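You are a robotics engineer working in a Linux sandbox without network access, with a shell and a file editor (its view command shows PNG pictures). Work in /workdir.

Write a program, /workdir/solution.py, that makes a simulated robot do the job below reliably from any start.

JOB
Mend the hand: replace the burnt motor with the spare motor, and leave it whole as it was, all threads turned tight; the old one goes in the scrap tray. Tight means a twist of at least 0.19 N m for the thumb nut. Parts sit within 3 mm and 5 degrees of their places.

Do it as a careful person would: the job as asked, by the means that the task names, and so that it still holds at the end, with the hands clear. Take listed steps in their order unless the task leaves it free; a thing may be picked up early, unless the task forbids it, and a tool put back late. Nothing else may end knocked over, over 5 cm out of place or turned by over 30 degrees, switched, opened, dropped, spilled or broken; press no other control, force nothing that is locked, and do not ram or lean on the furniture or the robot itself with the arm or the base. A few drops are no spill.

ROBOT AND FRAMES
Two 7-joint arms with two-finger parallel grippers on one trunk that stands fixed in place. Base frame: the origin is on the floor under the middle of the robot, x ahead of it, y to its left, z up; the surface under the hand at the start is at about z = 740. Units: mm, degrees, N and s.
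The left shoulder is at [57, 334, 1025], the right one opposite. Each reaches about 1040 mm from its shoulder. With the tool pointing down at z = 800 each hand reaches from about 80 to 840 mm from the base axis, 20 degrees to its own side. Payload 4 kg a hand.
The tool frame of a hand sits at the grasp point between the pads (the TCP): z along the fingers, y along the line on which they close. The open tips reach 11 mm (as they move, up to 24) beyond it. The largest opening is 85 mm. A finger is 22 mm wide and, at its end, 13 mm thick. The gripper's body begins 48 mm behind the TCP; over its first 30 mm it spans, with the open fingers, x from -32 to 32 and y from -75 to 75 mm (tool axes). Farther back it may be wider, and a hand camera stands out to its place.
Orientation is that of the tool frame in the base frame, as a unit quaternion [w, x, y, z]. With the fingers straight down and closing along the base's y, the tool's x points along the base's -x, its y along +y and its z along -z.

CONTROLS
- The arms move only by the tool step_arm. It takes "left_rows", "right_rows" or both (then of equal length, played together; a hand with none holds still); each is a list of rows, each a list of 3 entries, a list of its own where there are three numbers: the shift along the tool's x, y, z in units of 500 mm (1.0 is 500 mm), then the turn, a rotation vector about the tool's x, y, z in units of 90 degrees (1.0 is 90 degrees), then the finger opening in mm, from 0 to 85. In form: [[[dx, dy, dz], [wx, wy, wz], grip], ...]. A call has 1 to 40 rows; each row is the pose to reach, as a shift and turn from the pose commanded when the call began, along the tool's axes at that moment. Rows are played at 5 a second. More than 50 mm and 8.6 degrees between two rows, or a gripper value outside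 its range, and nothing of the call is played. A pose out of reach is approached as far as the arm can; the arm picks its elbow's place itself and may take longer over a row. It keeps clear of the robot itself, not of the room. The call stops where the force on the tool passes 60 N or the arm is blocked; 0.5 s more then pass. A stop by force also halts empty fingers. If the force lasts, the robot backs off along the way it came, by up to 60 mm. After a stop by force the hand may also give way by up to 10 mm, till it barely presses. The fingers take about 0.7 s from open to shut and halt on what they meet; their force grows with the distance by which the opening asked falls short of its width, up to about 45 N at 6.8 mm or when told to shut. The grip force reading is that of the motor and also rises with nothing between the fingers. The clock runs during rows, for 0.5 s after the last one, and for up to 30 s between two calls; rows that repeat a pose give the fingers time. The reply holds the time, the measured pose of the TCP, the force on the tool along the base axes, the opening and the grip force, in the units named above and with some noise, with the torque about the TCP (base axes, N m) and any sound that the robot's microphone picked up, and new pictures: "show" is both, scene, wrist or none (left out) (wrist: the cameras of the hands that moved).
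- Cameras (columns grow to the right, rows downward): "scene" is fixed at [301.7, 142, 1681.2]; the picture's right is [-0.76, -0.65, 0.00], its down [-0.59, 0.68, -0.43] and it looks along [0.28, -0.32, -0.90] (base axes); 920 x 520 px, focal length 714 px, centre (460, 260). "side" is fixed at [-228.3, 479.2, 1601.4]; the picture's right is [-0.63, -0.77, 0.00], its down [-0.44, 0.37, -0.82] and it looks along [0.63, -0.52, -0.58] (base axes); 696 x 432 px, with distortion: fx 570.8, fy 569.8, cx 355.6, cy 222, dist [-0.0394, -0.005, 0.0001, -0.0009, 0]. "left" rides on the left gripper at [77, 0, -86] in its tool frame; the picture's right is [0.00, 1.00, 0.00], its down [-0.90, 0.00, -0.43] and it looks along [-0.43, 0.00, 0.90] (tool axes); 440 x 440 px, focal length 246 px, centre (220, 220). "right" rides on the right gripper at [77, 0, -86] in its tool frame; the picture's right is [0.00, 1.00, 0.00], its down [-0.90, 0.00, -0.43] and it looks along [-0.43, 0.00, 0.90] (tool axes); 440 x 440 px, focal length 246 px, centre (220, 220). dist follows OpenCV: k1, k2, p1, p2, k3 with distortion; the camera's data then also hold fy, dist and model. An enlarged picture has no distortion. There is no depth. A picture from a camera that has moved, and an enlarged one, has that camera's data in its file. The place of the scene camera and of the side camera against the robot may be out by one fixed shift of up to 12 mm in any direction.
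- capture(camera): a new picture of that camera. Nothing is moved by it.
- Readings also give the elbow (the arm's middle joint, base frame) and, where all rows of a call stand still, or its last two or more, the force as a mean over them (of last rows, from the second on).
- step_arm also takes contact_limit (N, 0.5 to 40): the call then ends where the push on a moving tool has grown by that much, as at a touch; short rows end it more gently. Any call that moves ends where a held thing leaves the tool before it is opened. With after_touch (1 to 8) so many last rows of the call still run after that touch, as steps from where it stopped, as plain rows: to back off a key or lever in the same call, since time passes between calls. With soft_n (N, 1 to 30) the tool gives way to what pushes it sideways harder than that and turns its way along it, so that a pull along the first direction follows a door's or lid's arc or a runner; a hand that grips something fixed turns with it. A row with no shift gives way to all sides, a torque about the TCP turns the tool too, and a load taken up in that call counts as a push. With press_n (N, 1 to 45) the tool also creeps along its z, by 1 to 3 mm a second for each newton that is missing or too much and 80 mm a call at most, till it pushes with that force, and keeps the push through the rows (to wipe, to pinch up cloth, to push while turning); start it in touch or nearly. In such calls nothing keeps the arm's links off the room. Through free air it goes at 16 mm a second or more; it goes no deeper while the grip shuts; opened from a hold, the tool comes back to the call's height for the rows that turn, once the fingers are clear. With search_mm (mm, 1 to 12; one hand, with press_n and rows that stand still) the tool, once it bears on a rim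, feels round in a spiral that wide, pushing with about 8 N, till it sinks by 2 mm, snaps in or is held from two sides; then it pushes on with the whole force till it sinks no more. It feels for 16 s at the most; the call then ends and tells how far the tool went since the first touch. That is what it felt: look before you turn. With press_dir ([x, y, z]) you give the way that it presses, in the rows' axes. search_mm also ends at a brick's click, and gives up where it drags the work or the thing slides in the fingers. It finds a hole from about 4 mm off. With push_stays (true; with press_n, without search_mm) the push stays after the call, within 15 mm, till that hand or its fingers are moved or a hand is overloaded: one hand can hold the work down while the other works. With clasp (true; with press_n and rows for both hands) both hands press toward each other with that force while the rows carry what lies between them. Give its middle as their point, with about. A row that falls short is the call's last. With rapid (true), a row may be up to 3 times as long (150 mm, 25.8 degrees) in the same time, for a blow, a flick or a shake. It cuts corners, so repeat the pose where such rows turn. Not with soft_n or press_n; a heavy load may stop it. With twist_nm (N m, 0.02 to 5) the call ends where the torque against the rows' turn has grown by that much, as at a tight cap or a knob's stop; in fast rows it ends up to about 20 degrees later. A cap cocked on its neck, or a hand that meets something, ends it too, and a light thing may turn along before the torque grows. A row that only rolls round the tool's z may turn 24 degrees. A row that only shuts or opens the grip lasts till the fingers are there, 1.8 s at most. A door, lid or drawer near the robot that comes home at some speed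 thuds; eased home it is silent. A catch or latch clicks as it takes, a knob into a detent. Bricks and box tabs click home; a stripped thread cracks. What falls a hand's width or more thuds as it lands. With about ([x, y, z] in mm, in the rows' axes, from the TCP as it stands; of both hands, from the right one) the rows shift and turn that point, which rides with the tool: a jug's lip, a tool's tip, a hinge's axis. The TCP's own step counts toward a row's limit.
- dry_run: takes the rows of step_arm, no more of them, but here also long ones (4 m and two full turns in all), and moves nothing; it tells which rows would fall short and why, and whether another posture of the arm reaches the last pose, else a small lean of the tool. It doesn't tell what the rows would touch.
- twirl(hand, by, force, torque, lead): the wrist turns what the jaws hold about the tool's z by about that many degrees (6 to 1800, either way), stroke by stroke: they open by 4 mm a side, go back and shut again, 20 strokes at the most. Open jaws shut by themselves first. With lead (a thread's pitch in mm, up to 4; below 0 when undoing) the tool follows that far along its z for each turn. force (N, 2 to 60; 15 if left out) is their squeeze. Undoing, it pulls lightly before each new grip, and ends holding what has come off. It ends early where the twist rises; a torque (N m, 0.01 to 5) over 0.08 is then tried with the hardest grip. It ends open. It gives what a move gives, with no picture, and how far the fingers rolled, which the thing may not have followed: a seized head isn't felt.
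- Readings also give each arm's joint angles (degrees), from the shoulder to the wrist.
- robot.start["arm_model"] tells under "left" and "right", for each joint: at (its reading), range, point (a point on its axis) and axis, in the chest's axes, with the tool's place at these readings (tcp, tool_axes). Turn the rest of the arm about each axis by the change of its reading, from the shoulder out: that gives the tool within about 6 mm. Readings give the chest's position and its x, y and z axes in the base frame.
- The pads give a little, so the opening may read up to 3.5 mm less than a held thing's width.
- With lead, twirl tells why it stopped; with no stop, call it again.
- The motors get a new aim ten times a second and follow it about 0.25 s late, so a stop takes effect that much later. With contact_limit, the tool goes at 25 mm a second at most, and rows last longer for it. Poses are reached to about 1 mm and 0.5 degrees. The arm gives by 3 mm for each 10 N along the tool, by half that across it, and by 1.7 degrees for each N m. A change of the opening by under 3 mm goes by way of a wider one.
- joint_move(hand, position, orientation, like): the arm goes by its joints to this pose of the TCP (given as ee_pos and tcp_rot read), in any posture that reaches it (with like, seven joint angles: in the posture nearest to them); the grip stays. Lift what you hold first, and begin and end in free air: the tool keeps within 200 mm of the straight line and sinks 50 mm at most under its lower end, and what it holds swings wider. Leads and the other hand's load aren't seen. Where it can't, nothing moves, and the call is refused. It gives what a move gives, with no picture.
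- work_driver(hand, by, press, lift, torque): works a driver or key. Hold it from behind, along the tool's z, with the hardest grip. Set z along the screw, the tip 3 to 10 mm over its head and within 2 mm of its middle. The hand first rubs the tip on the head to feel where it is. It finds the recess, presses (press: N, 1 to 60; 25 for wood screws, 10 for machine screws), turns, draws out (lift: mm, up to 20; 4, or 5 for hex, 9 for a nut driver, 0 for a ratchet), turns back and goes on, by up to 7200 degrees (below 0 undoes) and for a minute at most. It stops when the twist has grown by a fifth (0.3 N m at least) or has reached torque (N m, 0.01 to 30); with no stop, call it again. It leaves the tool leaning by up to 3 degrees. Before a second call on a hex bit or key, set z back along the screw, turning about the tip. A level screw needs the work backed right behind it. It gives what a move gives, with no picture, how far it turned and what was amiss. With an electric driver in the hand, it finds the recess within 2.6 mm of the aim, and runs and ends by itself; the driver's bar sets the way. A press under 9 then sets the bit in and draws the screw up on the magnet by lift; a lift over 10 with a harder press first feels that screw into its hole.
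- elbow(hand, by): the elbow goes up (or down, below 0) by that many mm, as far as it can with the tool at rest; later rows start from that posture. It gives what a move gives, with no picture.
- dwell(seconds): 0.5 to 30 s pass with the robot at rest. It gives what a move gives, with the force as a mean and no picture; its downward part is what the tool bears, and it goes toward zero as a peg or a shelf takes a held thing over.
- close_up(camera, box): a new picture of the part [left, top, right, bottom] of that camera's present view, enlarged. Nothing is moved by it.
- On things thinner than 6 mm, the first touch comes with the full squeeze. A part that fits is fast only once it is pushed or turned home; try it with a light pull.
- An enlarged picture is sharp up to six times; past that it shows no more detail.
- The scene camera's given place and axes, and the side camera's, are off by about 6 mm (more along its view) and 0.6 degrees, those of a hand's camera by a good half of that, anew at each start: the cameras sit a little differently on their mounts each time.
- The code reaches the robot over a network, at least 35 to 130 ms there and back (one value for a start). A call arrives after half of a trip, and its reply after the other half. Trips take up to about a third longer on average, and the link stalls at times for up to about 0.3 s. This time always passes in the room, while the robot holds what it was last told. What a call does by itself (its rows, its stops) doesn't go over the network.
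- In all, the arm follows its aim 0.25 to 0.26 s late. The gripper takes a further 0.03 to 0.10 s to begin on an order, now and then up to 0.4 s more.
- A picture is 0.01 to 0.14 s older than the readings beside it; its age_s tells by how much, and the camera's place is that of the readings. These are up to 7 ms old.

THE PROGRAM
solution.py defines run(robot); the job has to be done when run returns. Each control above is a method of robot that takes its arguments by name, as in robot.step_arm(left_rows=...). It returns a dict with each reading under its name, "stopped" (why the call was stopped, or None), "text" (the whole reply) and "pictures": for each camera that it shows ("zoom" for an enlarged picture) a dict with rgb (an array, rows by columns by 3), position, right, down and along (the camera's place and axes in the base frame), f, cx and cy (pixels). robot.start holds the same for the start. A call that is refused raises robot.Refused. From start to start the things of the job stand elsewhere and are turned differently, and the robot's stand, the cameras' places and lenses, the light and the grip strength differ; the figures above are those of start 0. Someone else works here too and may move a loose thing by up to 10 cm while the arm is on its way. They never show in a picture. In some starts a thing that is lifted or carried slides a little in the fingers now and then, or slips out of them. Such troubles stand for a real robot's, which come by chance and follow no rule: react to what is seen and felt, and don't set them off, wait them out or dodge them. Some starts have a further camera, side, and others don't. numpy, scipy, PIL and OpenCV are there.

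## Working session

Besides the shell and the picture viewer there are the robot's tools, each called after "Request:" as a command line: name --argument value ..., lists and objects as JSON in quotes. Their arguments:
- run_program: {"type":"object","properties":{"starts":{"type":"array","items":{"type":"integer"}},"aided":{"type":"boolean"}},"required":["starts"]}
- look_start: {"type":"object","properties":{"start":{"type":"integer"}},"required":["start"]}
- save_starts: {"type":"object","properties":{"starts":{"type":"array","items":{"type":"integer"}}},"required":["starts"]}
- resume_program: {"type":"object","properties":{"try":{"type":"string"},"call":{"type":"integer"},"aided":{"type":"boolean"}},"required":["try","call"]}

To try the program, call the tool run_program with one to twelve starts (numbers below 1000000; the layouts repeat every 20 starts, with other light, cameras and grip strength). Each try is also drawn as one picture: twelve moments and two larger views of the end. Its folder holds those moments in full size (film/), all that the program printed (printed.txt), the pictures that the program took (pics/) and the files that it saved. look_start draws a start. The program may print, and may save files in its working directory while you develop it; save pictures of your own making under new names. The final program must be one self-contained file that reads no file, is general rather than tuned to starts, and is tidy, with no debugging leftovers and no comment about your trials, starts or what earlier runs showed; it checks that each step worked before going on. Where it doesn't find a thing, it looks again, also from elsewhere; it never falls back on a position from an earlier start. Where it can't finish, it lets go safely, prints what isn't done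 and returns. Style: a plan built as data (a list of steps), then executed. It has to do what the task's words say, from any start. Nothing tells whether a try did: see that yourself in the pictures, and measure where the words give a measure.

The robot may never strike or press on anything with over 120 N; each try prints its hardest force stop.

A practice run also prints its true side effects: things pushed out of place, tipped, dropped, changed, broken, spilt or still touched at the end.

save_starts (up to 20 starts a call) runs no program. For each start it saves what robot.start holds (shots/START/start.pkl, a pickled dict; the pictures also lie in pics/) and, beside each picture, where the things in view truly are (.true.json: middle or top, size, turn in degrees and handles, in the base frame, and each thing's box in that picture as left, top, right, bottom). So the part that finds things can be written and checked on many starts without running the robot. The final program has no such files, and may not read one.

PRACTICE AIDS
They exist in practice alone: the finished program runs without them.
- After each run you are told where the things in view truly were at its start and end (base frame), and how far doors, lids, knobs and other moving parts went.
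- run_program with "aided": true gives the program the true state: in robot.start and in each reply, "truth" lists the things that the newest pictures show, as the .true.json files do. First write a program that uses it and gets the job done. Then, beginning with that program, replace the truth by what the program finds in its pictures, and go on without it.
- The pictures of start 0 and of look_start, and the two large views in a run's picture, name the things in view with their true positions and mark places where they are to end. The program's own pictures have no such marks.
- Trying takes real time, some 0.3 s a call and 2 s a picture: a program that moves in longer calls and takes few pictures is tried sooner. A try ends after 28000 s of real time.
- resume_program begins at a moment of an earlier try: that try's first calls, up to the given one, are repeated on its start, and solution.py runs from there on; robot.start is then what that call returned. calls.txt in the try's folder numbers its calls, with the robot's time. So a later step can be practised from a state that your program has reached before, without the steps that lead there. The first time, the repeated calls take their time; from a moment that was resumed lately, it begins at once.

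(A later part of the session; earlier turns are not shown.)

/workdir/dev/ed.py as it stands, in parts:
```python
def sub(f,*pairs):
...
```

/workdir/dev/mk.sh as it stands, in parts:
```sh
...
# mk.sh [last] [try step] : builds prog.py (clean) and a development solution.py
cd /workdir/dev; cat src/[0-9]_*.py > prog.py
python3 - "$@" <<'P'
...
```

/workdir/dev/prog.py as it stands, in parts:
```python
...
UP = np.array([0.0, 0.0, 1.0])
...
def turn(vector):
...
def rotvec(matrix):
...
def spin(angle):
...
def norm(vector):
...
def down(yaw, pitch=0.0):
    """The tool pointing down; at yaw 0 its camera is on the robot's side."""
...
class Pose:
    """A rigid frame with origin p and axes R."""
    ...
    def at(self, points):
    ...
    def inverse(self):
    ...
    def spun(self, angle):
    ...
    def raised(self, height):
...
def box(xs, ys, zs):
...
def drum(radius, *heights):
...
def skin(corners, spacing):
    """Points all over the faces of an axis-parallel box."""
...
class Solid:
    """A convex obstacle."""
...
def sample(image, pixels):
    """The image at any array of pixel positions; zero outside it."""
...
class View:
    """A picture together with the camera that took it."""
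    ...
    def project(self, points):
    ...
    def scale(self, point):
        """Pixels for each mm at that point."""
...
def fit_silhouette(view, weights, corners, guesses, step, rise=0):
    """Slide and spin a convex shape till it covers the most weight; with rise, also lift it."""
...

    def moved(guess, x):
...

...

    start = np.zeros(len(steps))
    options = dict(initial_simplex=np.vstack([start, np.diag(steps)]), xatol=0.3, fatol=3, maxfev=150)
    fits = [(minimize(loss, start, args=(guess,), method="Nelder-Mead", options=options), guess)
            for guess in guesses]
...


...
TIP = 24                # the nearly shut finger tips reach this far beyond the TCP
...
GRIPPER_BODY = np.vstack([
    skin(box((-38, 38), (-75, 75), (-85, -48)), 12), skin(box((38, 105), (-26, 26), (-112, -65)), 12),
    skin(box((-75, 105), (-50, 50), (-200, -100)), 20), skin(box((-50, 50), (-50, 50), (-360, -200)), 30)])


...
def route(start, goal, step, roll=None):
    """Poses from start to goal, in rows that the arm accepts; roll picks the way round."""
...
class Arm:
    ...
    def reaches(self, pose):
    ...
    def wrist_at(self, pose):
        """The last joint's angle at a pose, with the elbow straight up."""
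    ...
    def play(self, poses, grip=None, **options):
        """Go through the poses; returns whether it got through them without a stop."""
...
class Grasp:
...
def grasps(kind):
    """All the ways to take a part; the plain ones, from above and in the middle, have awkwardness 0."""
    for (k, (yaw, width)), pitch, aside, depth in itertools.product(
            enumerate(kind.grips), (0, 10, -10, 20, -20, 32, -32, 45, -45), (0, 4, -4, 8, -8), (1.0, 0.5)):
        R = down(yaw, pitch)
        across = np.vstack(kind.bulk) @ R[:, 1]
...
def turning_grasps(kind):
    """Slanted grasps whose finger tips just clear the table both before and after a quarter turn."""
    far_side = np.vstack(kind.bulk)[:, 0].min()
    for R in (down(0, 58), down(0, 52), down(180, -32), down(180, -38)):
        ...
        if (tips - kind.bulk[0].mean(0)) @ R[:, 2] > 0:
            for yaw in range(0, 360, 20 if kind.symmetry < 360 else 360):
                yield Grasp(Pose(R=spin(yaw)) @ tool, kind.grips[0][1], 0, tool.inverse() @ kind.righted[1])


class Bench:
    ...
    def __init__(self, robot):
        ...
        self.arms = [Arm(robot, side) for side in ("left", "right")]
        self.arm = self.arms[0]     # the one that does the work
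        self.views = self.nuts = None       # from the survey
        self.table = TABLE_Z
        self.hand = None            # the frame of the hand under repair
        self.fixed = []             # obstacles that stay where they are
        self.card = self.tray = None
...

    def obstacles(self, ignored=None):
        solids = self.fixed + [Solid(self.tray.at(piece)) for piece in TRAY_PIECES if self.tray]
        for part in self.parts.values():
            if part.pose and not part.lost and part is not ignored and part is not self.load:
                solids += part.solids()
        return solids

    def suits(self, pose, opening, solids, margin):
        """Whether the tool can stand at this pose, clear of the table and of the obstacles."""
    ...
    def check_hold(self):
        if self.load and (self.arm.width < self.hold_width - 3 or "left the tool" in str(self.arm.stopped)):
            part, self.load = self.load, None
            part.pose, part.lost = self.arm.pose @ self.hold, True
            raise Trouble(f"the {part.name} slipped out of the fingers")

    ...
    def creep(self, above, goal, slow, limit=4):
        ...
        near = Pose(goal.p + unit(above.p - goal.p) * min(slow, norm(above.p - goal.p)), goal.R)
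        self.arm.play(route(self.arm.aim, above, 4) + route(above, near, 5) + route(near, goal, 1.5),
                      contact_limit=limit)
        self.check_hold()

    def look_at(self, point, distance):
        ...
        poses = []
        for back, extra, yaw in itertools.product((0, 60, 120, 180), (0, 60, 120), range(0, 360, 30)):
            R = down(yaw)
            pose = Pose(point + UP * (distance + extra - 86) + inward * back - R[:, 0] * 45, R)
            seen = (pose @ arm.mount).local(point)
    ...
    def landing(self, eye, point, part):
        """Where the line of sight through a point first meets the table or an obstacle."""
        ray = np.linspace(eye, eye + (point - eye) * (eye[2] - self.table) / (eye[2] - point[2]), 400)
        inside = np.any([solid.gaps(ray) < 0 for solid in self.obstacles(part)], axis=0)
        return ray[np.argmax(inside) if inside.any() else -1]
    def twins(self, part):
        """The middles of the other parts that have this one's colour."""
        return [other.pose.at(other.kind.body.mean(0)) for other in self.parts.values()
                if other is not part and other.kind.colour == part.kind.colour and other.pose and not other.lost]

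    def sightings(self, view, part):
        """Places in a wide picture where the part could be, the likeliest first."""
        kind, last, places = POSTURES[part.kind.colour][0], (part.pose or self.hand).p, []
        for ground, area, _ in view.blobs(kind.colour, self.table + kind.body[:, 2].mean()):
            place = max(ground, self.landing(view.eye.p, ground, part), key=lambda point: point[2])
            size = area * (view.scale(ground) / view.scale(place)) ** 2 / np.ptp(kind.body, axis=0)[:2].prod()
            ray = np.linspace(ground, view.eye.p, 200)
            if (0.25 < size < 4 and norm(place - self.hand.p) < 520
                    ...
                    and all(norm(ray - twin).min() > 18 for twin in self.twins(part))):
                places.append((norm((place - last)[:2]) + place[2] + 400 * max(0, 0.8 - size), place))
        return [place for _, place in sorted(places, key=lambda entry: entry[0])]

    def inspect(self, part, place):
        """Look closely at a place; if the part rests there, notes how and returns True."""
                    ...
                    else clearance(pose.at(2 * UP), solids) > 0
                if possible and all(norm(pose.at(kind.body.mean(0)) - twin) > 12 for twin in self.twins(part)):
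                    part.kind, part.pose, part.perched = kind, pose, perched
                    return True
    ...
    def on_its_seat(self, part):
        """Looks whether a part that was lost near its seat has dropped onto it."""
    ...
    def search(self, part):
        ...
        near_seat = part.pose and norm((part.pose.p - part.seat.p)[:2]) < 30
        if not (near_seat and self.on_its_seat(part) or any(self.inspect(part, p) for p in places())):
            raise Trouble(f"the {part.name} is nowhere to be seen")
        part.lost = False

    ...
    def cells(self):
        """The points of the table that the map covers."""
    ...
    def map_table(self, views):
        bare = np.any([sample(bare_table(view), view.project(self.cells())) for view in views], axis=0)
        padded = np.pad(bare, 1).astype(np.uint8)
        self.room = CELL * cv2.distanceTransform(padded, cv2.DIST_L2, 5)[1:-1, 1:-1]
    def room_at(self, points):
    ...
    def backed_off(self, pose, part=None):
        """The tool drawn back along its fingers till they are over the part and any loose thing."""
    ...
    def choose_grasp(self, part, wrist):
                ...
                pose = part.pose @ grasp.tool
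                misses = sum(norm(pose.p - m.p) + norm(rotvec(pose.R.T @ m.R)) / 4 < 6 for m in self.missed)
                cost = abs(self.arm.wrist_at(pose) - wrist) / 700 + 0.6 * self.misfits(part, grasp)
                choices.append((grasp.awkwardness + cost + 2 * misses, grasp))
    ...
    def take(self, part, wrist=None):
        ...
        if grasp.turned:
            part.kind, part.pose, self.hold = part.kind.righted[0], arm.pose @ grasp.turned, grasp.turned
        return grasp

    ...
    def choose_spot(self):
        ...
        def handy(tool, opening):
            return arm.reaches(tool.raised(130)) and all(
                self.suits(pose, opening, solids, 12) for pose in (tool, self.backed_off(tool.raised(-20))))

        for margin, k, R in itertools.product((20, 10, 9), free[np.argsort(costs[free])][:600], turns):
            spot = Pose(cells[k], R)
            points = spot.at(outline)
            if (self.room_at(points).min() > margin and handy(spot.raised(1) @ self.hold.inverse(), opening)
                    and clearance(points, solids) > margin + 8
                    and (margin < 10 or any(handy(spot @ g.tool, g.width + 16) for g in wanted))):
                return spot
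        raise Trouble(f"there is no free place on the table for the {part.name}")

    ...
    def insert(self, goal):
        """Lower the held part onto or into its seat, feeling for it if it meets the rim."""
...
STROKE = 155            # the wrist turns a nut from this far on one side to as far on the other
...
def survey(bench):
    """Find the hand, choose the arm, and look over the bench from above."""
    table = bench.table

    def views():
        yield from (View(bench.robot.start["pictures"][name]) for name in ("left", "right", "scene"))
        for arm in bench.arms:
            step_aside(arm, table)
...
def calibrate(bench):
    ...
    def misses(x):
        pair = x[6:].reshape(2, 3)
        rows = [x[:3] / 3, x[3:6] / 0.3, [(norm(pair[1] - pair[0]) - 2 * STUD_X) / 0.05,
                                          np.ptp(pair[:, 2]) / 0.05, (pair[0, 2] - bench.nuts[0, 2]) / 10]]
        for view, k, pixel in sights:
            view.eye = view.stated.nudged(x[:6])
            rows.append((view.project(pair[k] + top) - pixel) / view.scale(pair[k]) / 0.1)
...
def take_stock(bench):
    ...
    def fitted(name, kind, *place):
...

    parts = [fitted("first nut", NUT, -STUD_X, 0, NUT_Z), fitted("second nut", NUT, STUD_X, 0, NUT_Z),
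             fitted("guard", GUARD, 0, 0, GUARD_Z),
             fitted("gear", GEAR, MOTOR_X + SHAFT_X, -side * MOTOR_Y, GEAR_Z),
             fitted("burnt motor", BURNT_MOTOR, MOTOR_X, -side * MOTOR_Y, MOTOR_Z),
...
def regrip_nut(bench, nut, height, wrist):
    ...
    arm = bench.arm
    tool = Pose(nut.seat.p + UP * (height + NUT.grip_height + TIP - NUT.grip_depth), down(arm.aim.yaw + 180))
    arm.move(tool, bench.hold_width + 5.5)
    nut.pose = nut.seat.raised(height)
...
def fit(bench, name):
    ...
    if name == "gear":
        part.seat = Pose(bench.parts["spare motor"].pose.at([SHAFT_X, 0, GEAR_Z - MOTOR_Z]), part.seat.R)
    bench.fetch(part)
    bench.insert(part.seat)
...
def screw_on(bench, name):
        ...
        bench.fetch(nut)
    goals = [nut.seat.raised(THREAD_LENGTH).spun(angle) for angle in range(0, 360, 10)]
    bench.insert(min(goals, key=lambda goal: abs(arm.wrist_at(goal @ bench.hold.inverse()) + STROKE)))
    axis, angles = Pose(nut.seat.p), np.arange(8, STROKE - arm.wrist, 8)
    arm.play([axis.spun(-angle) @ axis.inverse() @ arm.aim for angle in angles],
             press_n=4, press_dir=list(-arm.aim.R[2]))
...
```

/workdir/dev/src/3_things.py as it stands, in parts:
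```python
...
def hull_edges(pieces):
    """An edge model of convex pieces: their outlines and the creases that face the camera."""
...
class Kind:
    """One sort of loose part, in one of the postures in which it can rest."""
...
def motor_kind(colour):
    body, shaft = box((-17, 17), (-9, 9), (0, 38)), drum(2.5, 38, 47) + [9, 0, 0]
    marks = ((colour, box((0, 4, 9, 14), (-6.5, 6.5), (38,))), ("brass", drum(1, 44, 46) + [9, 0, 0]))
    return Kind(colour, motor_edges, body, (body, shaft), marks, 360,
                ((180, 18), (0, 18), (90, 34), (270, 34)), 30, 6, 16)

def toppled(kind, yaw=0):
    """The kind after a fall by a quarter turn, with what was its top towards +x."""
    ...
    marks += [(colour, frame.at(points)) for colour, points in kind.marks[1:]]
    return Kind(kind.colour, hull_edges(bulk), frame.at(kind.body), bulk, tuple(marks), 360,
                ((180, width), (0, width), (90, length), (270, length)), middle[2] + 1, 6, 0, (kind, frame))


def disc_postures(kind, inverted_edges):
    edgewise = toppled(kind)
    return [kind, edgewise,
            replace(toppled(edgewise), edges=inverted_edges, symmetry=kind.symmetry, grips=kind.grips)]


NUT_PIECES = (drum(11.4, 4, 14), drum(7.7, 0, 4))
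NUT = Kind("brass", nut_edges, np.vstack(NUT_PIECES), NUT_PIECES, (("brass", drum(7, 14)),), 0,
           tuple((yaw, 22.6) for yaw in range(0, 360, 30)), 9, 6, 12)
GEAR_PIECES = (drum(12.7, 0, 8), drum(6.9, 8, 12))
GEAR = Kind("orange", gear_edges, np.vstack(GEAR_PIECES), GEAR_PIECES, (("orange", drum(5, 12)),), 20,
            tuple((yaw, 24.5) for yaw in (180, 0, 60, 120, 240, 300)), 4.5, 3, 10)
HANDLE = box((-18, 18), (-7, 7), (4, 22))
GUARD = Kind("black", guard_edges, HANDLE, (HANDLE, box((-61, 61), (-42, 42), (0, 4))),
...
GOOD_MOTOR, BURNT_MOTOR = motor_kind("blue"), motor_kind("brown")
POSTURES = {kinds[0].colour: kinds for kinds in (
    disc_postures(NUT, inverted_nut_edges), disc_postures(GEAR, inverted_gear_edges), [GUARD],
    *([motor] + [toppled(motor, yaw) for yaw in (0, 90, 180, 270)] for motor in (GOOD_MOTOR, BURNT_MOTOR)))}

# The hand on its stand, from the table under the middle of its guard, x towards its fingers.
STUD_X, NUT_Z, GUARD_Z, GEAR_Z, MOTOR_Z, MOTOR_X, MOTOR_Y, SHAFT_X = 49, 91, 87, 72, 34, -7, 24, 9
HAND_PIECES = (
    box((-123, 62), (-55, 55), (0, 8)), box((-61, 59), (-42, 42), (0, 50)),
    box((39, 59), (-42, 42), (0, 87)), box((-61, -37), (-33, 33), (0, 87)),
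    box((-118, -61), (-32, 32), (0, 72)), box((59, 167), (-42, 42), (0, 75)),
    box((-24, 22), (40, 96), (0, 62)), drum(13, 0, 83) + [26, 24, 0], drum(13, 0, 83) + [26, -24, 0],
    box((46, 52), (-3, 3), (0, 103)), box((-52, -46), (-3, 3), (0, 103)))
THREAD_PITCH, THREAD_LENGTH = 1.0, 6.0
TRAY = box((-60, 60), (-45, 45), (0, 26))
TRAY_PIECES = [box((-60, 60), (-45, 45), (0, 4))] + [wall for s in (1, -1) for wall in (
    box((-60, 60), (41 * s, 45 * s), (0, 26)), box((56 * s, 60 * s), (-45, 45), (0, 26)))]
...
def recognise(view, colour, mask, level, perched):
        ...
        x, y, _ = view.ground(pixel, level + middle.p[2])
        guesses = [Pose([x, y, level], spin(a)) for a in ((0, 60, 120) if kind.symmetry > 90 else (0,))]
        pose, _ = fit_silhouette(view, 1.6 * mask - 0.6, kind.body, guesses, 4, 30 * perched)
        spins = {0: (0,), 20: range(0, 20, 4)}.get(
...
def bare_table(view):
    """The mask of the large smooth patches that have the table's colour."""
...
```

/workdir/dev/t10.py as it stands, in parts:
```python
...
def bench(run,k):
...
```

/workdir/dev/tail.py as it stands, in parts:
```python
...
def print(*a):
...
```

```bash
cd /workdir/dev; cat > /tmp/e.py <<'P'
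import sys; sys.path.insert(0,'/workdir/dev')
from ed import *
sub('2_vision.py',
'''    options = dict(initial_simplex=np.vstack([start, np.diag(steps)]), xatol=0.3, fatol=3, maxfev=150)
''','''    simplex = np.vstack([start, np.diag(steps)])
    options = dict(initial_simplex=simplex, xatol=0.3, fatol=3, maxfev=150)
''')
sub('3_things.py',
'''    marks = ((colour, box((0, 4, 9, 14), (-6.5, 6.5), (38,))), ("brass", drum(1, 44, 46) + [9, 0, 0]))
''','''    marks = ((colour, box((0, 4, 9, 14), (-6.5, 6.5), (38,))),
             ("brass", drum(1, 44, 46) + [9, 0, 0]))
''',
'''    return Kind(kind.colour, hull_edges(bulk), frame.at(kind.body), bulk, tuple(marks), 360,
                ((180, width), (0, width), (90, length), (270, length)), middle[2] + 1, 6, 0, (kind, frame))
''','''    grips = ((180, width), (0, width), (90, length), (270, length))
    return Kind(kind.colour, hull_edges(bulk), frame.at(kind.body), bulk, tuple(marks), 360,
                grips, middle[2] + 1, 6, 0, (kind, frame))
''',
'''    edgewise = toppled(kind)
    return [kind, edgewise,
            replace(toppled(edgewise), edges=inverted_edges, symmetry=kind.symmetry, grips=kind.grips)]
''','''    edgewise = toppled(kind)
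    inverted = replace(toppled(edgewise), edges=inverted_edges, symmetry=kind.symmetry,
                       grips=kind.grips)
    return [kind, edgewise, inverted]


def motor_postures(kind):
    return [kind] + [toppled(kind, yaw) for yaw in (0, 90, 180, 270)]
''',
'''GEAR = Kind("orange", gear_edges, np.vstack(GEAR_PIECES), GEAR_PIECES, (("orange", drum(5, 12)),), 20,
            tuple((yaw, 24.5) for yaw in (180, 0, 60, 120, 240, 300)), 4.5, 3, 10)
''','''GEAR = Kind("orange", gear_edges, np.vstack(GEAR_PIECES), GEAR_PIECES, (("orange", drum(5, 12)),),
            20, tuple((yaw, 24.5) for yaw in (180, 0, 60, 120, 240, 300)), 4.5, 3, 10)
''',
'''    *([motor] + [toppled(motor, yaw) for yaw in (0, 90, 180, 270)] for motor in (GOOD_MOTOR, BURNT_MOTOR)))}
''','''    motor_postures(GOOD_MOTOR), motor_postures(BURNT_MOTOR))}
''',
'''    box((-123, 62), (-55, 55), (0, 8)), box((-61, 59), (-42, 42), (0, 50)),
    box((39, 59), (-42, 42), (0, 87)), box((-61, -37), (-33, 33), (0, 87)),
    box((-118, -61), (-32, 32), (0, 72)), box((59, 167), (-42, 42), (0, 75)),
    box((-24, 22), (40, 96), (0, 62)), drum(13, 0, 83) + [26, 24, 0], drum(13, 0, 83) + [26, -24, 0],
    box((46, 52), (-3, 3), (0, 103)), box((-52, -46), (-3, 3), (0, 103)))
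''','''    box((-123, 62), (-55, 55), (0, 8)), box((-61, 59), (-42, 42), (0, 50)),     # base plate, palm
    box((39, 59), (-42, 42), (0, 87)), box((-61, -37), (-33, 33), (0, 87)),     # the guard's posts
    box((-118, -61), (-32, 32), (0, 72)), box((59, 167), (-42, 42), (0, 75)),   # wrist, fingers
    box((-24, 22), (40, 96), (0, 62)),                                          # thumb
    drum(13, 0, 83) + [26, 24, 0], drum(13, 0, 83) + [26, -24, 0],              # driven gears
    box((46, 52), (-3, 3), (0, 103)), box((-52, -46), (-3, 3), (0, 103)))       # studs
''',
'''        guesses = [Pose([x, y, level], spin(a)) for a in ((0, 60, 120) if kind.symmetry > 90 else (0,))]
''','''        yaws = (0, 60, 120) if kind.symmetry > 90 else (0,)
        guesses = [Pose([x, y, level], spin(yaw)) for yaw in yaws]
''')
sub('4_arm.py',
'''    skin(box((-38, 38), (-75, 75), (-85, -48)), 12), skin(box((38, 105), (-26, 26), (-112, -65)), 12),
    skin(box((-75, 105), (-50, 50), (-200, -100)), 20), skin(box((-50, 50), (-50, 50), (-360, -200)), 30)])
''','''    skin(box((-38, 38), (-75, 75), (-85, -48)), 12),        # knuckles
    skin(box((38, 105), (-26, 26), (-112, -65)), 12),       # camera
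    skin(box((-75, 105), (-50, 50), (-200, -100)), 20),     # housing
    skin(box((-50, 50), (-50, 50), (-360, -200)), 30)])     # wrist
''')
sub('5_bench.py',
'''    """All the ways to take a part; the plain ones, from above and in the middle, have awkwardness 0."""
    for (k, (yaw, width)), pitch, aside, depth in itertools.product(
            enumerate(kind.grips), (0, 10, -10, 20, -20, 32, -32, 45, -45), (0, 4, -4, 8, -8), (1.0, 0.5)):
''','''    """All the ways to take a part; those from above and in the middle have no awkwardness."""
    pitches, asides = (0, 10, -10, 20, -20, 32, -32, 45, -45), (0, 4, -4, 8, -8)
    for (k, (yaw, width)), pitch, aside, depth in itertools.product(
            enumerate(kind.grips), pitches, asides, (1.0, 0.5)):
''',
'''    """Slanted grasps whose finger tips just clear the table both before and after a quarter turn."""
''','''    """Slanted grasps whose finger tips just clear the table before and after a quarter turn."""
''',
'''            for yaw in range(0, 360, 20 if kind.symmetry < 360 else 360):
                yield Grasp(Pose(R=spin(yaw)) @ tool, kind.grips[0][1], 0, tool.inverse() @ kind.righted[1])
''','''            righted = tool.inverse() @ kind.righted[1]
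            for yaw in range(0, 360, 20 if kind.symmetry < 360 else 360):
                yield Grasp(Pose(R=spin(yaw)) @ tool, kind.grips[0][1], 0, righted)
''',
'''        if self.load and (self.arm.width < self.hold_width - 3 or "left the tool" in str(self.arm.stopped)):
            part, self.load = self.load, None
            part.pose, part.lost = self.arm.pose @ self.hold, True
''','''        arm = self.arm
        if self.load and (arm.width < self.hold_width - 3 or "left the tool" in str(arm.stopped)):
            part, self.load = self.load, None
            part.pose, part.lost = arm.pose @ self.hold, True
''',
'''        self.arm.play(route(self.arm.aim, above, 4) + route(above, near, 5) + route(near, goal, 1.5),
                      contact_limit=limit)
''','''        poses = route(self.arm.aim, above, 4) + route(above, near, 5) + route(near, goal, 1.5)
        self.arm.play(poses, contact_limit=limit)
''',
'''        for back, extra, yaw in itertools.product((0, 60, 120, 180), (0, 60, 120), range(0, 360, 30)):
''','''        for back, extra, yaw in itertools.product(
                (0, 60, 120, 180), (0, 60, 120), range(0, 360, 30)):
''',
'''        ray = np.linspace(eye, eye + (point - eye) * (eye[2] - self.table) / (eye[2] - point[2]), 400)
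''','''        end = eye + (point - eye) * (eye[2] - self.table) / (eye[2] - point[2])
        ray = np.linspace(eye, end, 400)
''',
'''        return [other.pose.at(other.kind.body.mean(0)) for other in self.parts.values()
                if other is not part and other.kind.colour == part.kind.colour and other.pose and not other.lost]
''','''        return [other.pose.at(other.kind.body.mean(0)) for other in self.placed(part)
                if other.kind.colour == part.kind.colour]
''',
'''    def obstacles(self, ignored=None):
        solids = self.fixed + [Solid(self.tray.at(piece)) for piece in TRAY_PIECES if self.tray]
        for part in self.parts.values():
            if part.pose and not part.lost and part is not ignored and part is not self.load:
                solids += part.solids()
        return solids
''','''    def placed(self, ignored):
        """The parts that rest in known places."""
        return [part for part in self.parts.values()
                if part.pose and not part.lost and part is not ignored and part is not self.load]

    def obstacles(self, ignored=None):
        tray = [Solid(self.tray.at(piece)) for piece in TRAY_PIECES if self.tray]
        parts = [solid for part in self.placed(ignored) for solid in part.solids()]
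        return self.fixed + tray + parts
''',
'''        kind, last, places = POSTURES[part.kind.colour][0], (part.pose or self.hand).p, []
''','''        kind, last, places = POSTURES[part.kind.colour][0], (part.pose or self.hand).p, []
        footprint = np.ptp(kind.body, axis=0)[:2].prod()
''',
'''            size = area * (view.scale(ground) / view.scale(place)) ** 2 / np.ptp(kind.body, axis=0)[:2].prod()
''','''            size = area / footprint * (view.scale(ground) / view.scale(place)) ** 2
''',
'''                places.append((norm((place - last)[:2]) + place[2] + 400 * max(0, 0.8 - size), place))
''','''                doubt = norm((place - last)[:2]) + place[2] + 400 * max(0, 0.8 - size)
                places.append((doubt, place))
''',
'''                if possible and all(norm(pose.at(kind.body.mean(0)) - twin) > 12 for twin in self.twins(part)):
''','''                centre = pose.at(kind.body.mean(0))
                if possible and all(norm(centre - twin) > 12 for twin in self.twins(part)):
''',
'''        if not (near_seat and self.on_its_seat(part) or any(self.inspect(part, p) for p in places())):
''','''        if not (near_seat and self.on_its_seat(part)
                or any(self.inspect(part, place) for place in places())):
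''',
'''        bare = np.any([sample(bare_table(view), view.project(self.cells())) for view in views], axis=0)
''','''        bare = np.any([sample(bare_table(view), view.project(self.cells())) for view in views], 0)
''',
'''                misses = sum(norm(pose.p - m.p) + norm(rotvec(pose.R.T @ m.R)) / 4 < 6 for m in self.missed)
''','''                misses = sum(norm(pose.p - other.p) + norm(rotvec(pose.R.T @ other.R)) / 4 < 6
                             for other in self.missed)
''',
'''            part.kind, part.pose, self.hold = part.kind.righted[0], arm.pose @ grasp.turned, grasp.turned
''','''            self.hold = grasp.turned
            part.kind, part.pose = part.kind.righted[0], arm.pose @ self.hold
''',
'''            return arm.reaches(tool.raised(130)) and all(
                self.suits(pose, opening, solids, 12) for pose in (tool, self.backed_off(tool.raised(-20))))

        for margin, k, R in itertools.product((20, 10, 9), free[np.argsort(costs[free])][:600], turns):
            spot = Pose(cells[k], R)
            points = spot.at(outline)
            if (self.room_at(points).min() > margin and handy(spot.raised(1) @ self.hold.inverse(), opening)
''','''            return arm.reaches(tool.raised(130)) and all(
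                self.suits(pose, opening, solids, 12)
                for pose in (tool, self.backed_off(tool.raised(-20))))

        places = cells[free[np.argsort(costs[free])][:600]]
        for margin, place, R in itertools.product((20, 10, 9), places, turns):
            spot = Pose(place, R)
            points = spot.at(outline)
            if (self.room_at(points).min() > margin
                    and handy(spot.raised(1) @ self.hold.inverse(), opening)
''')
sub('6_steps.py',
'''    table = bench.table

    def views():
        yield from (View(bench.robot.start["pictures"][name]) for name in ("left", "right", "scene"))
''','''    table, pictures = bench.table, bench.robot.start["pictures"]

    def views():
        yield from (View(pictures[name]) for name in ("left", "right", "scene"))
''',
'''        rows = [x[:3] / 3, x[3:6] / 0.3, [(norm(pair[1] - pair[0]) - 2 * STUD_X) / 0.05,
                                          np.ptp(pair[:, 2]) / 0.05, (pair[0, 2] - bench.nuts[0, 2]) / 10]]
''','''        rows = [x[:3] / 3, x[3:6] / 0.3,
                [(norm(pair[1] - pair[0]) - 2 * STUD_X) / 0.05, np.ptp(pair[:, 2]) / 0.05,
                 (pair[0, 2] - bench.nuts[0, 2]) / 10]]
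''',
'''    parts = [fitted("first nut", NUT, -STUD_X, 0, NUT_Z), fitted("second nut", NUT, STUD_X, 0, NUT_Z),
''','''    parts = [fitted("first nut", NUT, -STUD_X, 0, NUT_Z),
             fitted("second nut", NUT, STUD_X, 0, NUT_Z),
''',
'''    tool = Pose(nut.seat.p + UP * (height + NUT.grip_height + TIP - NUT.grip_depth), down(arm.aim.yaw + 180))
''','''    above_seat = height + NUT.grip_height + TIP - NUT.grip_depth
    tool = Pose(nut.seat.p + UP * above_seat, down(arm.aim.yaw + 180))
''',
'''        part.seat = Pose(bench.parts["spare motor"].pose.at([SHAFT_X, 0, GEAR_Z - MOTOR_Z]), part.seat.R)
''','''        motor = bench.parts["spare motor"]
        part.seat = Pose(motor.pose.at([SHAFT_X, 0, GEAR_Z - MOTOR_Z]), part.seat.R)
''',
'''    goals = [nut.seat.raised(THREAD_LENGTH).spun(angle) for angle in range(0, 360, 10)]
    bench.insert(min(goals, key=lambda goal: abs(arm.wrist_at(goal @ bench.hold.inverse()) + STROKE)))
''','''    goals = [nut.seat.raised(THREAD_LENGTH).spun(angle) for angle in range(0, 360, 10)]
    wrists = np.array([arm.wrist_at(goal @ bench.hold.inverse()) for goal in goals])
    bench.insert(goals[np.argmin(np.abs(wrists + STROKE))])
''')
P
python3 /tmp/e.py; ./mk.sh; awk 'length>100{print FILENAME":"FNR": "$0}' src/*.py; python3 -m pyflakes prog.py 2>&1 | head; python3 -c "import prog; print('ok')"; wc -l prog.py
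```

```text
python3.13: No module named pyflakes
ok
1553 prog.py
```

Request:
run_program --starts '[40,41,42,43,44,45,46,47,48,49,50,51]'

```text
start 40: the program ran to its end; ended at 408 s after 207 calls; force stops 0; side effects: none; picture: runs/024_start40/film.png
truly, at the start (base frame, mm): finger motor middle [614.0, 64.0, 798.0], turned -90.0 degrees; spare motor middle [526.0, -18.0, 764.0], turned -18.0 degrees; drive gear middle [566.0, 55.0, 818.0], turned -90.0 degrees; drive gear middle [614.0, 55.0, 818.0], turned -90.0 degrees; gear guard middle [590.0, 57.0, 838.0], turned -90.0 degrees; thumb nut middle [590.0, 106.0, 838.0], turned -90.0 degrees; thumb nut middle [590.0, 8.0, 838.0], turned -90.0 degrees; burnt motor middle [566.0, 64.0, 798.0], turned -90.0 degrees; scrap tray top [550.0, -250.0, 744.0], turned -90.0 degrees; scrap tray middle [550.0, -250.0, 753.0], turned -90.0 degrees
truly, at the end (base frame, mm): finger motor middle [614.0, 64.0, 798.0], turned -90.0 degrees; spare motor middle [526.0, -18.0, 764.0], turned -18.0 degrees; drive gear middle [462.0, 47.0, 746.0], turned -91.0 degrees; drive gear middle [614.0, 55.0, 818.0], turned -90.0 degrees; gear guard middle [535.0, 331.0, 751.0], turned -90.0 degrees; thumb nut middle [461.0, 106.0, 747.0], turned 164.0 degrees; thumb nut middle [476.0, -88.0, 747.0], turned -102.0 degrees; burnt motor middle [476.0, 167.0, 764.0], turned -120.0 degrees; scrap tray top [550.0, -250.0, 744.0], turned -90.0 degrees; scrap tray middle [550.0, -250.0, 753.0], turned -90.0 degrees
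trouble (put the burnt motor in the scrap tray): the scrap tray is nowhere to be seen
trouble (put the burnt motor in the scrap tray): the scrap tray is nowhere to be seen
trouble (put the burnt motor in the scrap tray): the scrap tray is nowhere to be seen
trouble (put the burnt motor in the scrap tray): the scrap tray is nowhere to be seen
trouble (put the burnt motor in the scrap tray): the scrap tray is nowhere to be seen
not done: put the burnt motor in the scrap tray

start 41: the program ran to its end; ended at 725 s after 336 calls; force stops 0; side effects: none; picture: runs/024_start41/film.png
truly, at the start (base frame, mm): finger motor middle [614.0, 164.0, 798.0], turned -90.0 degrees; spare motor middle [554.0, 348.0, 764.0], turned -171.0 degrees; drive gear middle [566.0, 155.0, 818.0], turned -90.0 degrees; drive gear middle [614.0, 155.0, 818.0], turned -90.0 degrees; gear guard middle [590.0, 157.0, 838.0], turned -90.0 degrees; thumb nut middle [590.0, 206.0, 838.0], turned -90.0 degrees; thumb nut middle [590.0, 108.0, 838.0], turned -90.0 degrees; burnt motor middle [566.0, 164.0, 798.0], turned -90.0 degrees; scrap tray top [550.0, -150.0, 744.0], turned -90.0 degrees; scrap tray middle [550.0, -150.0, 753.0], turned -90.0 degrees
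truly, at the end (base frame, mm): finger motor middle [614.0, 164.0, 798.0], turned -90.0 degrees; spare motor middle [566.0, 164.0, 798.0], turned -90.0 degrees; drive gear middle [565.0, 156.0, 818.0], turned -89.0 degrees; drive gear middle [614.0, 155.0, 818.0], turned -90.0 degrees; gear guard middle [590.0, 156.0, 838.0], turned -90.0 degrees; thumb nut middle [590.0, 206.0, 838.0], turned -121.0 degrees; thumb nut middle [590.0, 108.0, 838.0], turned -5.0 degrees; burnt motor middle [551.0, -150.0, 768.0], turned -80.0 degrees; scrap tray top [550.0, -150.0, 744.0], turned -90.0 degrees
the first nut is turned to 0.38 N m
the second nut is turned to 0.41 N m

start 42: the program ran to its end; ended at 731 s after 339 calls; force stops 0; side effects: none; picture: runs/024_start42/film.png
truly, at the start (base frame, mm): finger motor middle [564.0, 114.0, 798.0], turned -90.0 degrees; spare motor middle [395.0, 362.0, 764.0], turned 126.0 degrees; drive gear middle [516.0, 105.0, 818.0], turned -90.0 degrees; drive gear middle [564.0, 105.0, 818.0], turned -90.0 degrees; gear guard middle [540.0, 107.0, 838.0], turned -90.0 degrees; thumb nut middle [540.0, 156.0, 838.0], turned -90.0 degrees; thumb nut middle [540.0, 58.0, 838.0], turned -90.0 degrees; burnt motor middle [516.0, 114.0, 798.0], turned -90.0 degrees; scrap tray top [500.0, -200.0, 744.0], turned -90.0 degrees; scrap tray middle [500.0, -200.0, 753.0], turned -90.0 degrees
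truly, at the end (base frame, mm): finger motor middle [564.0, 114.0, 798.0], turned -90.0 degrees; spare motor middle [516.0, 114.0, 798.0], turned -90.0 degrees; drive gear middle [516.0, 105.0, 818.0], turned -89.0 degrees; drive gear middle [564.0, 105.0, 818.0], turned -90.0 degrees; gear guard middle [540.0, 106.0, 838.0], turned -90.0 degrees; thumb nut middle [540.0, 156.0, 838.0], turned 177.0 degrees; thumb nut middle [540.0, 58.0, 838.0], turned -3.0 degrees; burnt motor middle [499.0, -200.0, 768.0], turned -80.0 degrees; scrap tray top [500.0, -200.0, 744.0], turned -90.0 degrees
the first nut is turned to 0.35 N m
the second nut is turned to 0.36 N m

start 43: the program ran to its end; ended at 728 s after 348 calls; force stops 0; side effects: none; picture: runs/024_start43/film.png
truly, at the start (base frame, mm): finger motor middle [614.0, 114.0, 798.0], turned -90.0 degrees; spare motor middle [451.0, 33.0, 764.0], turned -54.0 degrees; drive gear middle [566.0, 105.0, 818.0], turned -90.0 degrees; drive gear middle [614.0, 105.0, 818.0], turned -90.0 degrees; gear guard middle [590.0, 107.0, 838.0], turned -90.0 degrees; thumb nut middle [590.0, 156.0, 838.0], turned -90.0 degrees; thumb nut middle [590.0, 58.0, 838.0], turned -90.0 degrees; burnt motor middle [566.0, 114.0, 798.0], turned -90.0 degrees; scrap tray top [550.0, -200.0, 744.0], turned -90.0 degrees; scrap tray middle [550.0, -200.0, 753.0], turned -90.0 degrees; leaflet middle [826.0, 31.0, 873.0], turned -104.0 degrees
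truly, at the end (base frame, mm): finger motor middle [614.0, 114.0, 798.0], turned -90.0 degrees; spare motor middle [566.0, 114.0, 798.0], turned -90.0 degrees; drive gear middle [566.0, 106.0, 818.0], turned -89.0 degrees; drive gear middle [614.0, 105.0, 818.0], turned -90.0 degrees; gear guard middle [591.0, 106.0, 838.0], turned -90.0 degrees; thumb nut middle [590.0, 156.0, 838.0], turned 103.0 degrees; thumb nut middle [590.0, 58.0, 838.0], turned -37.0 degrees; burnt motor middle [548.0, -195.0, 768.0], turned -60.0 degrees; scrap tray top [550.0, -200.0, 744.0], turned -90.0 degrees
the first nut is turned to 0.39 N m
the second nut is turned to 0.42 N m

start 44: the program ran to its end; ended at 721 s after 338 calls; force stops 0; side effects: none; picture: runs/024_start44/film.png
truly, at the start (base frame, mm): finger motor middle [514.0, 164.0, 798.0], turned -90.0 degrees; spare motor middle [427.0, 358.0, 764.0], turned -157.0 degrees; drive gear middle [466.0, 155.0, 818.0], turned -90.0 degrees; drive gear middle [514.0, 155.0, 818.0], turned -90.0 degrees; gear guard middle [490.0, 157.0, 838.0], turned -90.0 degrees; thumb nut middle [490.0, 206.0, 838.0], turned -90.0 degrees; thumb nut middle [490.0, 108.0, 838.0], turned -90.0 degrees; burnt motor middle [466.0, 164.0, 798.0], turned -90.0 degrees; scrap tray top [450.0, -150.0, 744.0], turned -90.0 degrees; scrap tray middle [450.0, -150.0, 753.0], turned -90.0 degrees
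truly, at the end (base frame, mm): finger motor middle [514.0, 164.0, 798.0], turned -90.0 degrees; spare motor middle [466.0, 164.0, 798.0], turned -90.0 degrees; drive gear middle [466.0, 155.0, 818.0], turned -89.0 degrees; drive gear middle [514.0, 155.0, 818.0], turned -90.0 degrees; gear guard middle [489.0, 157.0, 838.0], turned -90.0 degrees; thumb nut middle [490.0, 206.0, 838.0], turned -104.0 degrees; thumb nut middle [490.0, 108.0, 838.0], turned 6.0 degrees; burnt motor middle [451.0, -151.0, 768.0], turned -100.0 degrees; scrap tray top [450.0, -150.0, 744.0], turned -90.0 degrees
the first nut is turned to 0.38 N m
the second nut is turned to 0.36 N m

start 45: the program ran to its end; ended at 789 s after 343 calls; force stops 0; side effects: none; picture: runs/024_start45/film.png
truly, at the start (base frame, mm): finger motor middle [714.0, 164.0, 798.0], turned -90.0 degrees; spare motor middle [784.0, 319.0, 764.0], turned -30.0 degrees; drive gear middle [666.0, 155.0, 818.0], turned -90.0 degrees; drive gear middle [714.0, 155.0, 818.0], turned -90.0 degrees; gear guard middle [690.0, 157.0, 838.0], turned -90.0 degrees; thumb nut middle [690.0, 206.0, 838.0], turned -90.0 degrees; thumb nut middle [690.0, 108.0, 838.0], turned -90.0 degrees; burnt motor middle [666.0, 164.0, 798.0], turned -90.0 degrees; scrap tray top [650.0, -150.0, 744.0], turned -90.0 degrees
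truly, at the end (base frame, mm): finger motor middle [714.0, 164.0, 798.0], turned -90.0 degrees; spare motor middle [666.0, 164.0, 798.0], turned -90.0 degrees; drive gear middle [666.0, 155.0, 818.0], turned -88.0 degrees; drive gear middle [714.0, 155.0, 818.0], turned -90.0 degrees; gear guard middle [691.0, 157.0, 838.0], turned -90.0 degrees; thumb nut middle [690.0, 206.0, 838.0], turned 160.0 degrees; thumb nut middle [690.0, 108.0, 838.0], turned 13.0 degrees; burnt motor middle [649.0, -142.0, 768.0], turned -80.0 degrees; scrap tray top [650.0, -150.0, 744.0], turned -90.0 degrees
the first nut is turned to 0.36 N m
the second nut is turned to 0.35 N m

start 46: the program ran to its end; ended at 221 s after 111 calls; force stops 0; side effects: none; picture: runs/024_start46/film.png
truly, at the start (base frame, mm): finger motor middle [614.0, 114.0, 798.0], turned -90.0 degrees; spare motor middle [721.0, 205.0, 764.0], turned 86.0 degrees; drive gear middle [566.0, 105.0, 818.0], turned -90.0 degrees; drive gear middle [614.0, 105.0, 818.0], turned -90.0 degrees; gear guard middle [590.0, 107.0, 838.0], turned -90.0 degrees; thumb nut middle [590.0, 156.0, 838.0], turned -90.0 degrees; thumb nut middle [590.0, 58.0, 838.0], turned -90.0 degrees; burnt motor middle [566.0, 114.0, 798.0], turned -90.0 degrees; scrap tray top [550.0, -200.0, 744.0], turned -90.0 degrees; scrap tray middle [550.0, -200.0, 753.0], turned -90.0 degrees
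truly, at the end (base frame, mm): finger motor middle [614.0, 114.0, 798.0], turned -90.0 degrees; spare motor middle [721.0, 205.0, 764.0], turned 86.0 degrees; drive gear middle [566.0, 105.0, 818.0], turned -90.0 degrees; drive gear middle [614.0, 105.0, 818.0], turned -90.0 degrees; gear guard middle [590.0, 107.0, 838.0], turned -90.0 degrees; thumb nut middle [459.0, 173.0, 747.0], turned -108.0 degrees; thumb nut middle [590.0, 58.0, 838.0], turned -90.0 degrees; burnt motor middle [566.0, 114.0, 798.0], turned -90.0 degrees; scrap tray top [550.0, -200.0, 744.0], turned -90.0 degrees; scrap tray middle [550.0, -200.0, 753.0], turned -90.0 degrees; leaflet middle [929.0, 18.0, 873.0], turned -103.0 degrees
trouble (take off the second nut): the fingers met something on their way to the second nut
trouble (take off the second nut): the arm fell short of its goal
trouble (take off the second nut): the arm fell short of its goal
trouble (take off the second nut): the arm fell short of its goal
trouble (take off the second nut): the arm fell short of its goal
not done: take off the second nut

start 47: the program ran to its end; ended at 407 s after 191 calls; force stops 0; side effects: none; picture: runs/024_start47/film.png
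truly, at the start (base frame, mm): finger motor middle [564.0, 164.0, 798.0], turned -90.0 degrees; spare motor middle [418.0, 152.0, 764.0], turned -18.0 degrees; drive gear middle [516.0, 155.0, 818.0], turned -90.0 degrees; drive gear middle [564.0, 155.0, 818.0], turned -90.0 degrees; gear guard middle [540.0, 157.0, 838.0], turned -90.0 degrees; thumb nut middle [540.0, 206.0, 838.0], turned -90.0 degrees; thumb nut middle [540.0, 108.0, 838.0], turned -90.0 degrees; burnt motor middle [516.0, 164.0, 798.0], turned -90.0 degrees; scrap tray top [500.0, -150.0, 744.0], turned -90.0 degrees; scrap tray middle [500.0, -150.0, 753.0], turned -90.0 degrees
truly, at the end (base frame, mm): finger motor middle [564.0, 164.0, 798.0], turned -90.0 degrees; spare motor middle [418.0, 152.0, 764.0], turned -18.0 degrees; drive gear middle [643.0, 88.0, 746.0], turned -10.0 degrees; drive gear middle [564.0, 155.0, 818.0], turned -90.0 degrees; gear guard middle [650.0, 417.0, 751.0], turned -90.0 degrees; thumb nut middle [695.0, 252.0, 747.0], turned -150.0 degrees; thumb nut middle [427.0, 58.0, 747.0], turned -179.0 degrees; burnt motor middle [516.0, 164.0, 798.0], turned -90.0 degrees; scrap tray top [500.0, -150.0, 744.0], turned -90.0 degrees; leaflet middle [876.0, 134.0, 873.0], turned -97.0 degrees; scrap tray middle [500.0, -150.0, 753.0], turned -90.0 degrees
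trouble (take off the gear): something is in the way of the gear on the table
eps) - 1], options)
    ~~~~~~~~~^^^^^^^^^^^^^^^^^^^^^^^^^^^^^^^^^^^^^^
  File "solution.py", line 653, in send
    self.read(self.robot.step_arm(**{self.side + "_rows": rows}, **options))
              ~~~~~~~~~~~~~~~~~~~^^^^^^^^^^^^^^^^^^^^^^^^^^^^^^^^^^^^^^^^^^
  File "solution.py", line 1572, in call
    try: r = f(**kw)
             ~^^^^^^
    return self._answer()
           ~~~~~~~~~~~~^^
Refused: row 1 steps farther than a row can; nothing moved

trouble (take off the gear): row 1 steps farther than a row can; nothing moved
trouble (take off the gear): the arm fell short of its goal
trouble (take off the gear): the arm fell short of its goal
trouble (take off the gear): the arm fell short of its goal
trouble (put down what is held): the arm fell short of its goal
trouble (put down what is held): the arm fell short of its goal
trouble (put down what is held): the arm fell short of its goal
trouble (put down what is held): the arm fell short of its goal
trouble (put down what is held): the arm fell short of its goal
not done: take off the gear

start 48: the program ran to its end; ended at 421 s after 219 calls; force stops 0; side effects: none; picture: runs/024_start48/film.png
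truly, at the start (base frame, mm): finger motor middle [614.0, 14.0, 798.0], turned -90.0 degrees; spare motor middle [602.0, 180.0, 764.0], turned 163.0 degrees; drive gear middle [566.0, 5.0, 818.0], turned -90.0 degrees; drive gear middle [614.0, 5.0, 818.0], turned -90.0 degrees; gear guard middle [590.0, 7.0, 838.0], turned -90.0 degrees; thumb nut middle [590.0, 56.0, 838.0], turned -90.0 degrees; thumb nut middle [590.0, -42.0, 838.0], turned -90.0 degrees; burnt motor middle [566.0, 14.0, 798.0], turned -90.0 degrees; scrap tray top [550.0, -300.0, 744.0], turned -90.0 degrees; scrap tray middle [550.0, -300.0, 753.0], turned -90.0 degrees
truly, at the end (base frame, mm): finger motor middle [614.0, 14.0, 798.0], turned -90.0 degrees; spare motor middle [602.0, 180.0, 764.0], turned 163.0 degrees; drive gear middle [460.0, -3.0, 746.0], turned -92.0 degrees; drive gear middle [614.0, 5.0, 818.0], turned -90.0 degrees; gear guard middle [731.0, 191.0, 751.0], turned -60.0 degrees; thumb nut middle [460.0, 70.0, 747.0], turned 162.0 degrees; thumb nut middle [475.0, -93.0, 747.0], turned -107.0 degrees; burnt motor middle [475.0, 132.0, 764.0], turned -120.0 degrees; scrap tray top [550.0, -300.0, 744.0], turned -90.0 degrees
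trouble (take off the first nut): the first nut slipped out of the fingers
trouble (put the burnt motor in the scrap tray): the scrap tray is nowhere to be seen
trouble (put the burnt motor in the scrap tray): the scrap tray is nowhere to be seen
trouble (put the burnt motor in the scrap tray): the scrap tray is nowhere to be seen
trouble (put the burnt motor in the scrap tray): the scrap tray is nowhere to be seen
trouble (put the burnt motor in the scrap tray): the scrap tray is nowhere to be seen
not done: put the burnt motor in the scrap tray

start 49: the program ran to its end; ended at 790 s after 356 calls; force stops 0; side effects: none; picture: runs/024_start49/film.png
truly, at the start (base frame, mm): finger motor middle [564.0, 114.0, 798.0], turned -90.0 degrees; spare motor middle [661.0, 237.0, 764.0], turned 88.0 degrees; drive gear middle [516.0, 105.0, 818.0], turned -90.0 degrees; drive gear middle [564.0, 105.0, 818.0], turned -90.0 degrees; gear guard middle [540.0, 107.0, 838.0], turned -90.0 degrees; thumb nut middle [540.0, 156.0, 838.0], turned -90.0 degrees; thumb nut middle [540.0, 58.0, 838.0], turned -90.0 degrees; burnt motor middle [516.0, 114.0, 798.0], turned -90.0 degrees; scrap tray top [500.0, -200.0, 744.0], turned -90.0 degrees; scrap tray middle [500.0, -200.0, 753.0], turned -90.0 degrees
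truly, at the end (base frame, mm): finger motor middle [564.0, 114.0, 798.0], turned -90.0 degrees; spare motor middle [516.0, 114.0, 798.0], turned -90.0 degrees; drive gear middle [516.0, 104.0, 818.0], turned -89.0 degrees; drive gear middle [564.0, 105.0, 818.0], turned -90.0 degrees; gear guard middle [540.0, 106.0, 838.0], turned -89.0 degrees; thumb nut middle [540.0, 156.0, 838.0], turned -114.0 degrees; thumb nut middle [540.0, 58.0, 838.0], turned 176.0 degrees; burnt motor middle [501.0, -199.0, 768.0], turned -80.0 degrees; scrap tray top [500.0, -200.0, 744.0], turned -90.0 degrees
the first nut is turned to 0.37 N m
trouble (put on the second nut): the second nut slipped out of the fingers
the second nut is turned to 0.38 N m

start 50: the program ran to its end; ended at 805 s after 346 calls; force stops 0; side effects: none; picture: runs/024_start50/film.png
truly, at the start (base frame, mm): finger motor middle [664.0, 14.0, 798.0], turned -90.0 degrees; spare motor middle [625.0, 174.0, 764.0], turned 170.0 degrees; drive gear middle [616.0, 5.0, 818.0], turned -90.0 degrees; drive gear middle [664.0, 5.0, 818.0], turned -90.0 degrees; gear guard middle [640.0, 7.0, 838.0], turned -90.0 degrees; thumb nut middle [640.0, 56.0, 838.0], turned -90.0 degrees; thumb nut middle [640.0, -42.0, 838.0], turned -90.0 degrees; burnt motor middle [616.0, 14.0, 798.0], turned -90.0 degrees; scrap tray top [600.0, -300.0, 744.0], turned -90.0 degrees; scrap tray middle [600.0, -300.0, 753.0], turned -90.0 degrees
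truly, at the end (base frame, mm): finger motor middle [664.0, 14.0, 798.0], turned -90.0 degrees; spare motor middle [616.0, 14.0, 798.0], turned -90.0 degrees; drive gear middle [616.0, 5.0, 818.0], turned -90.0 degrees; drive gear middle [664.0, 5.0, 818.0], turned -90.0 degrees; gear guard middle [641.0, 6.0, 838.0], turned -90.0 degrees; thumb nut middle [640.0, 56.0, 838.0], turned 180.0 degrees; thumb nut middle [640.0, -42.0, 838.0], turned -25.0 degrees; burnt motor middle [603.0, -305.0, 768.0], turned -42.0 degrees; scrap tray top [600.0, -300.0, 744.0], turned -90.0 degrees
the first nut is turned to 0.32 N m
the second nut is turned to 0.39 N m

start 51: the program ran to its end; ended at 408 s after 207 calls; force stops 0; side effects: none; picture: runs/024_start51/film.png
truly, at the start (base frame, mm): finger motor middle [614.0, 14.0, 798.0], turned -90.0 degrees; spare motor middle [467.0, 60.0, 764.0], turned -57.0 degrees; drive gear middle [566.0, 5.0, 818.0], turned -90.0 degrees; drive gear middle [614.0, 5.0, 818.0], turned -90.0 degrees; gear guard middle [590.0, 7.0, 838.0], turned -90.0 degrees; thumb nut middle [590.0, 56.0, 838.0], turned -90.0 degrees; thumb nut middle [590.0, -42.0, 838.0], turned -90.0 degrees; burnt motor middle [566.0, 14.0, 798.0], turned -90.0 degrees; scrap tray top [550.0, -300.0, 744.0], turned -90.0 degrees; scrap tray middle [550.0, -300.0, 753.0], turned -90.0 degrees
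truly, at the end (base frame, mm): finger motor middle [614.0, 14.0, 798.0], turned -90.0 degrees; spare motor middle [467.0, 60.0, 764.0], turned -57.0 degrees; drive gear middle [460.0, -33.0, 746.0], turned -92.0 degrees; drive gear middle [614.0, 5.0, 818.0], turned -90.0 degrees; gear guard middle [610.0, 282.0, 751.0], turned -90.0 degrees; thumb nut middle [475.0, 162.0, 747.0], turned -165.0 degrees; thumb nut middle [475.0, -93.0, 747.0], turned -100.0 degrees; burnt motor middle [701.0, 102.0, 764.0], turned -120.0 degrees; scrap tray top [550.0, -300.0, 744.0], turned -90.0 degrees; leaflet middle [909.0, -13.0, 873.0], turned -73.0 degrees
trouble (put the burnt motor in the scrap tray): the scrap tray is nowhere to be seen
trouble (put the burnt motor in the scrap tray): the scrap tray is nowhere to be seen
trouble (put the burnt motor in the scrap tray): the scrap tray is nowhere to be seen
trouble (put the burnt motor in the scrap tray): the scrap tray is nowhere to be seen
trouble (put the burnt motor in the scrap tray): the scrap tray is nowhere to be seen
not done: put the burnt motor in the scrap tray
```

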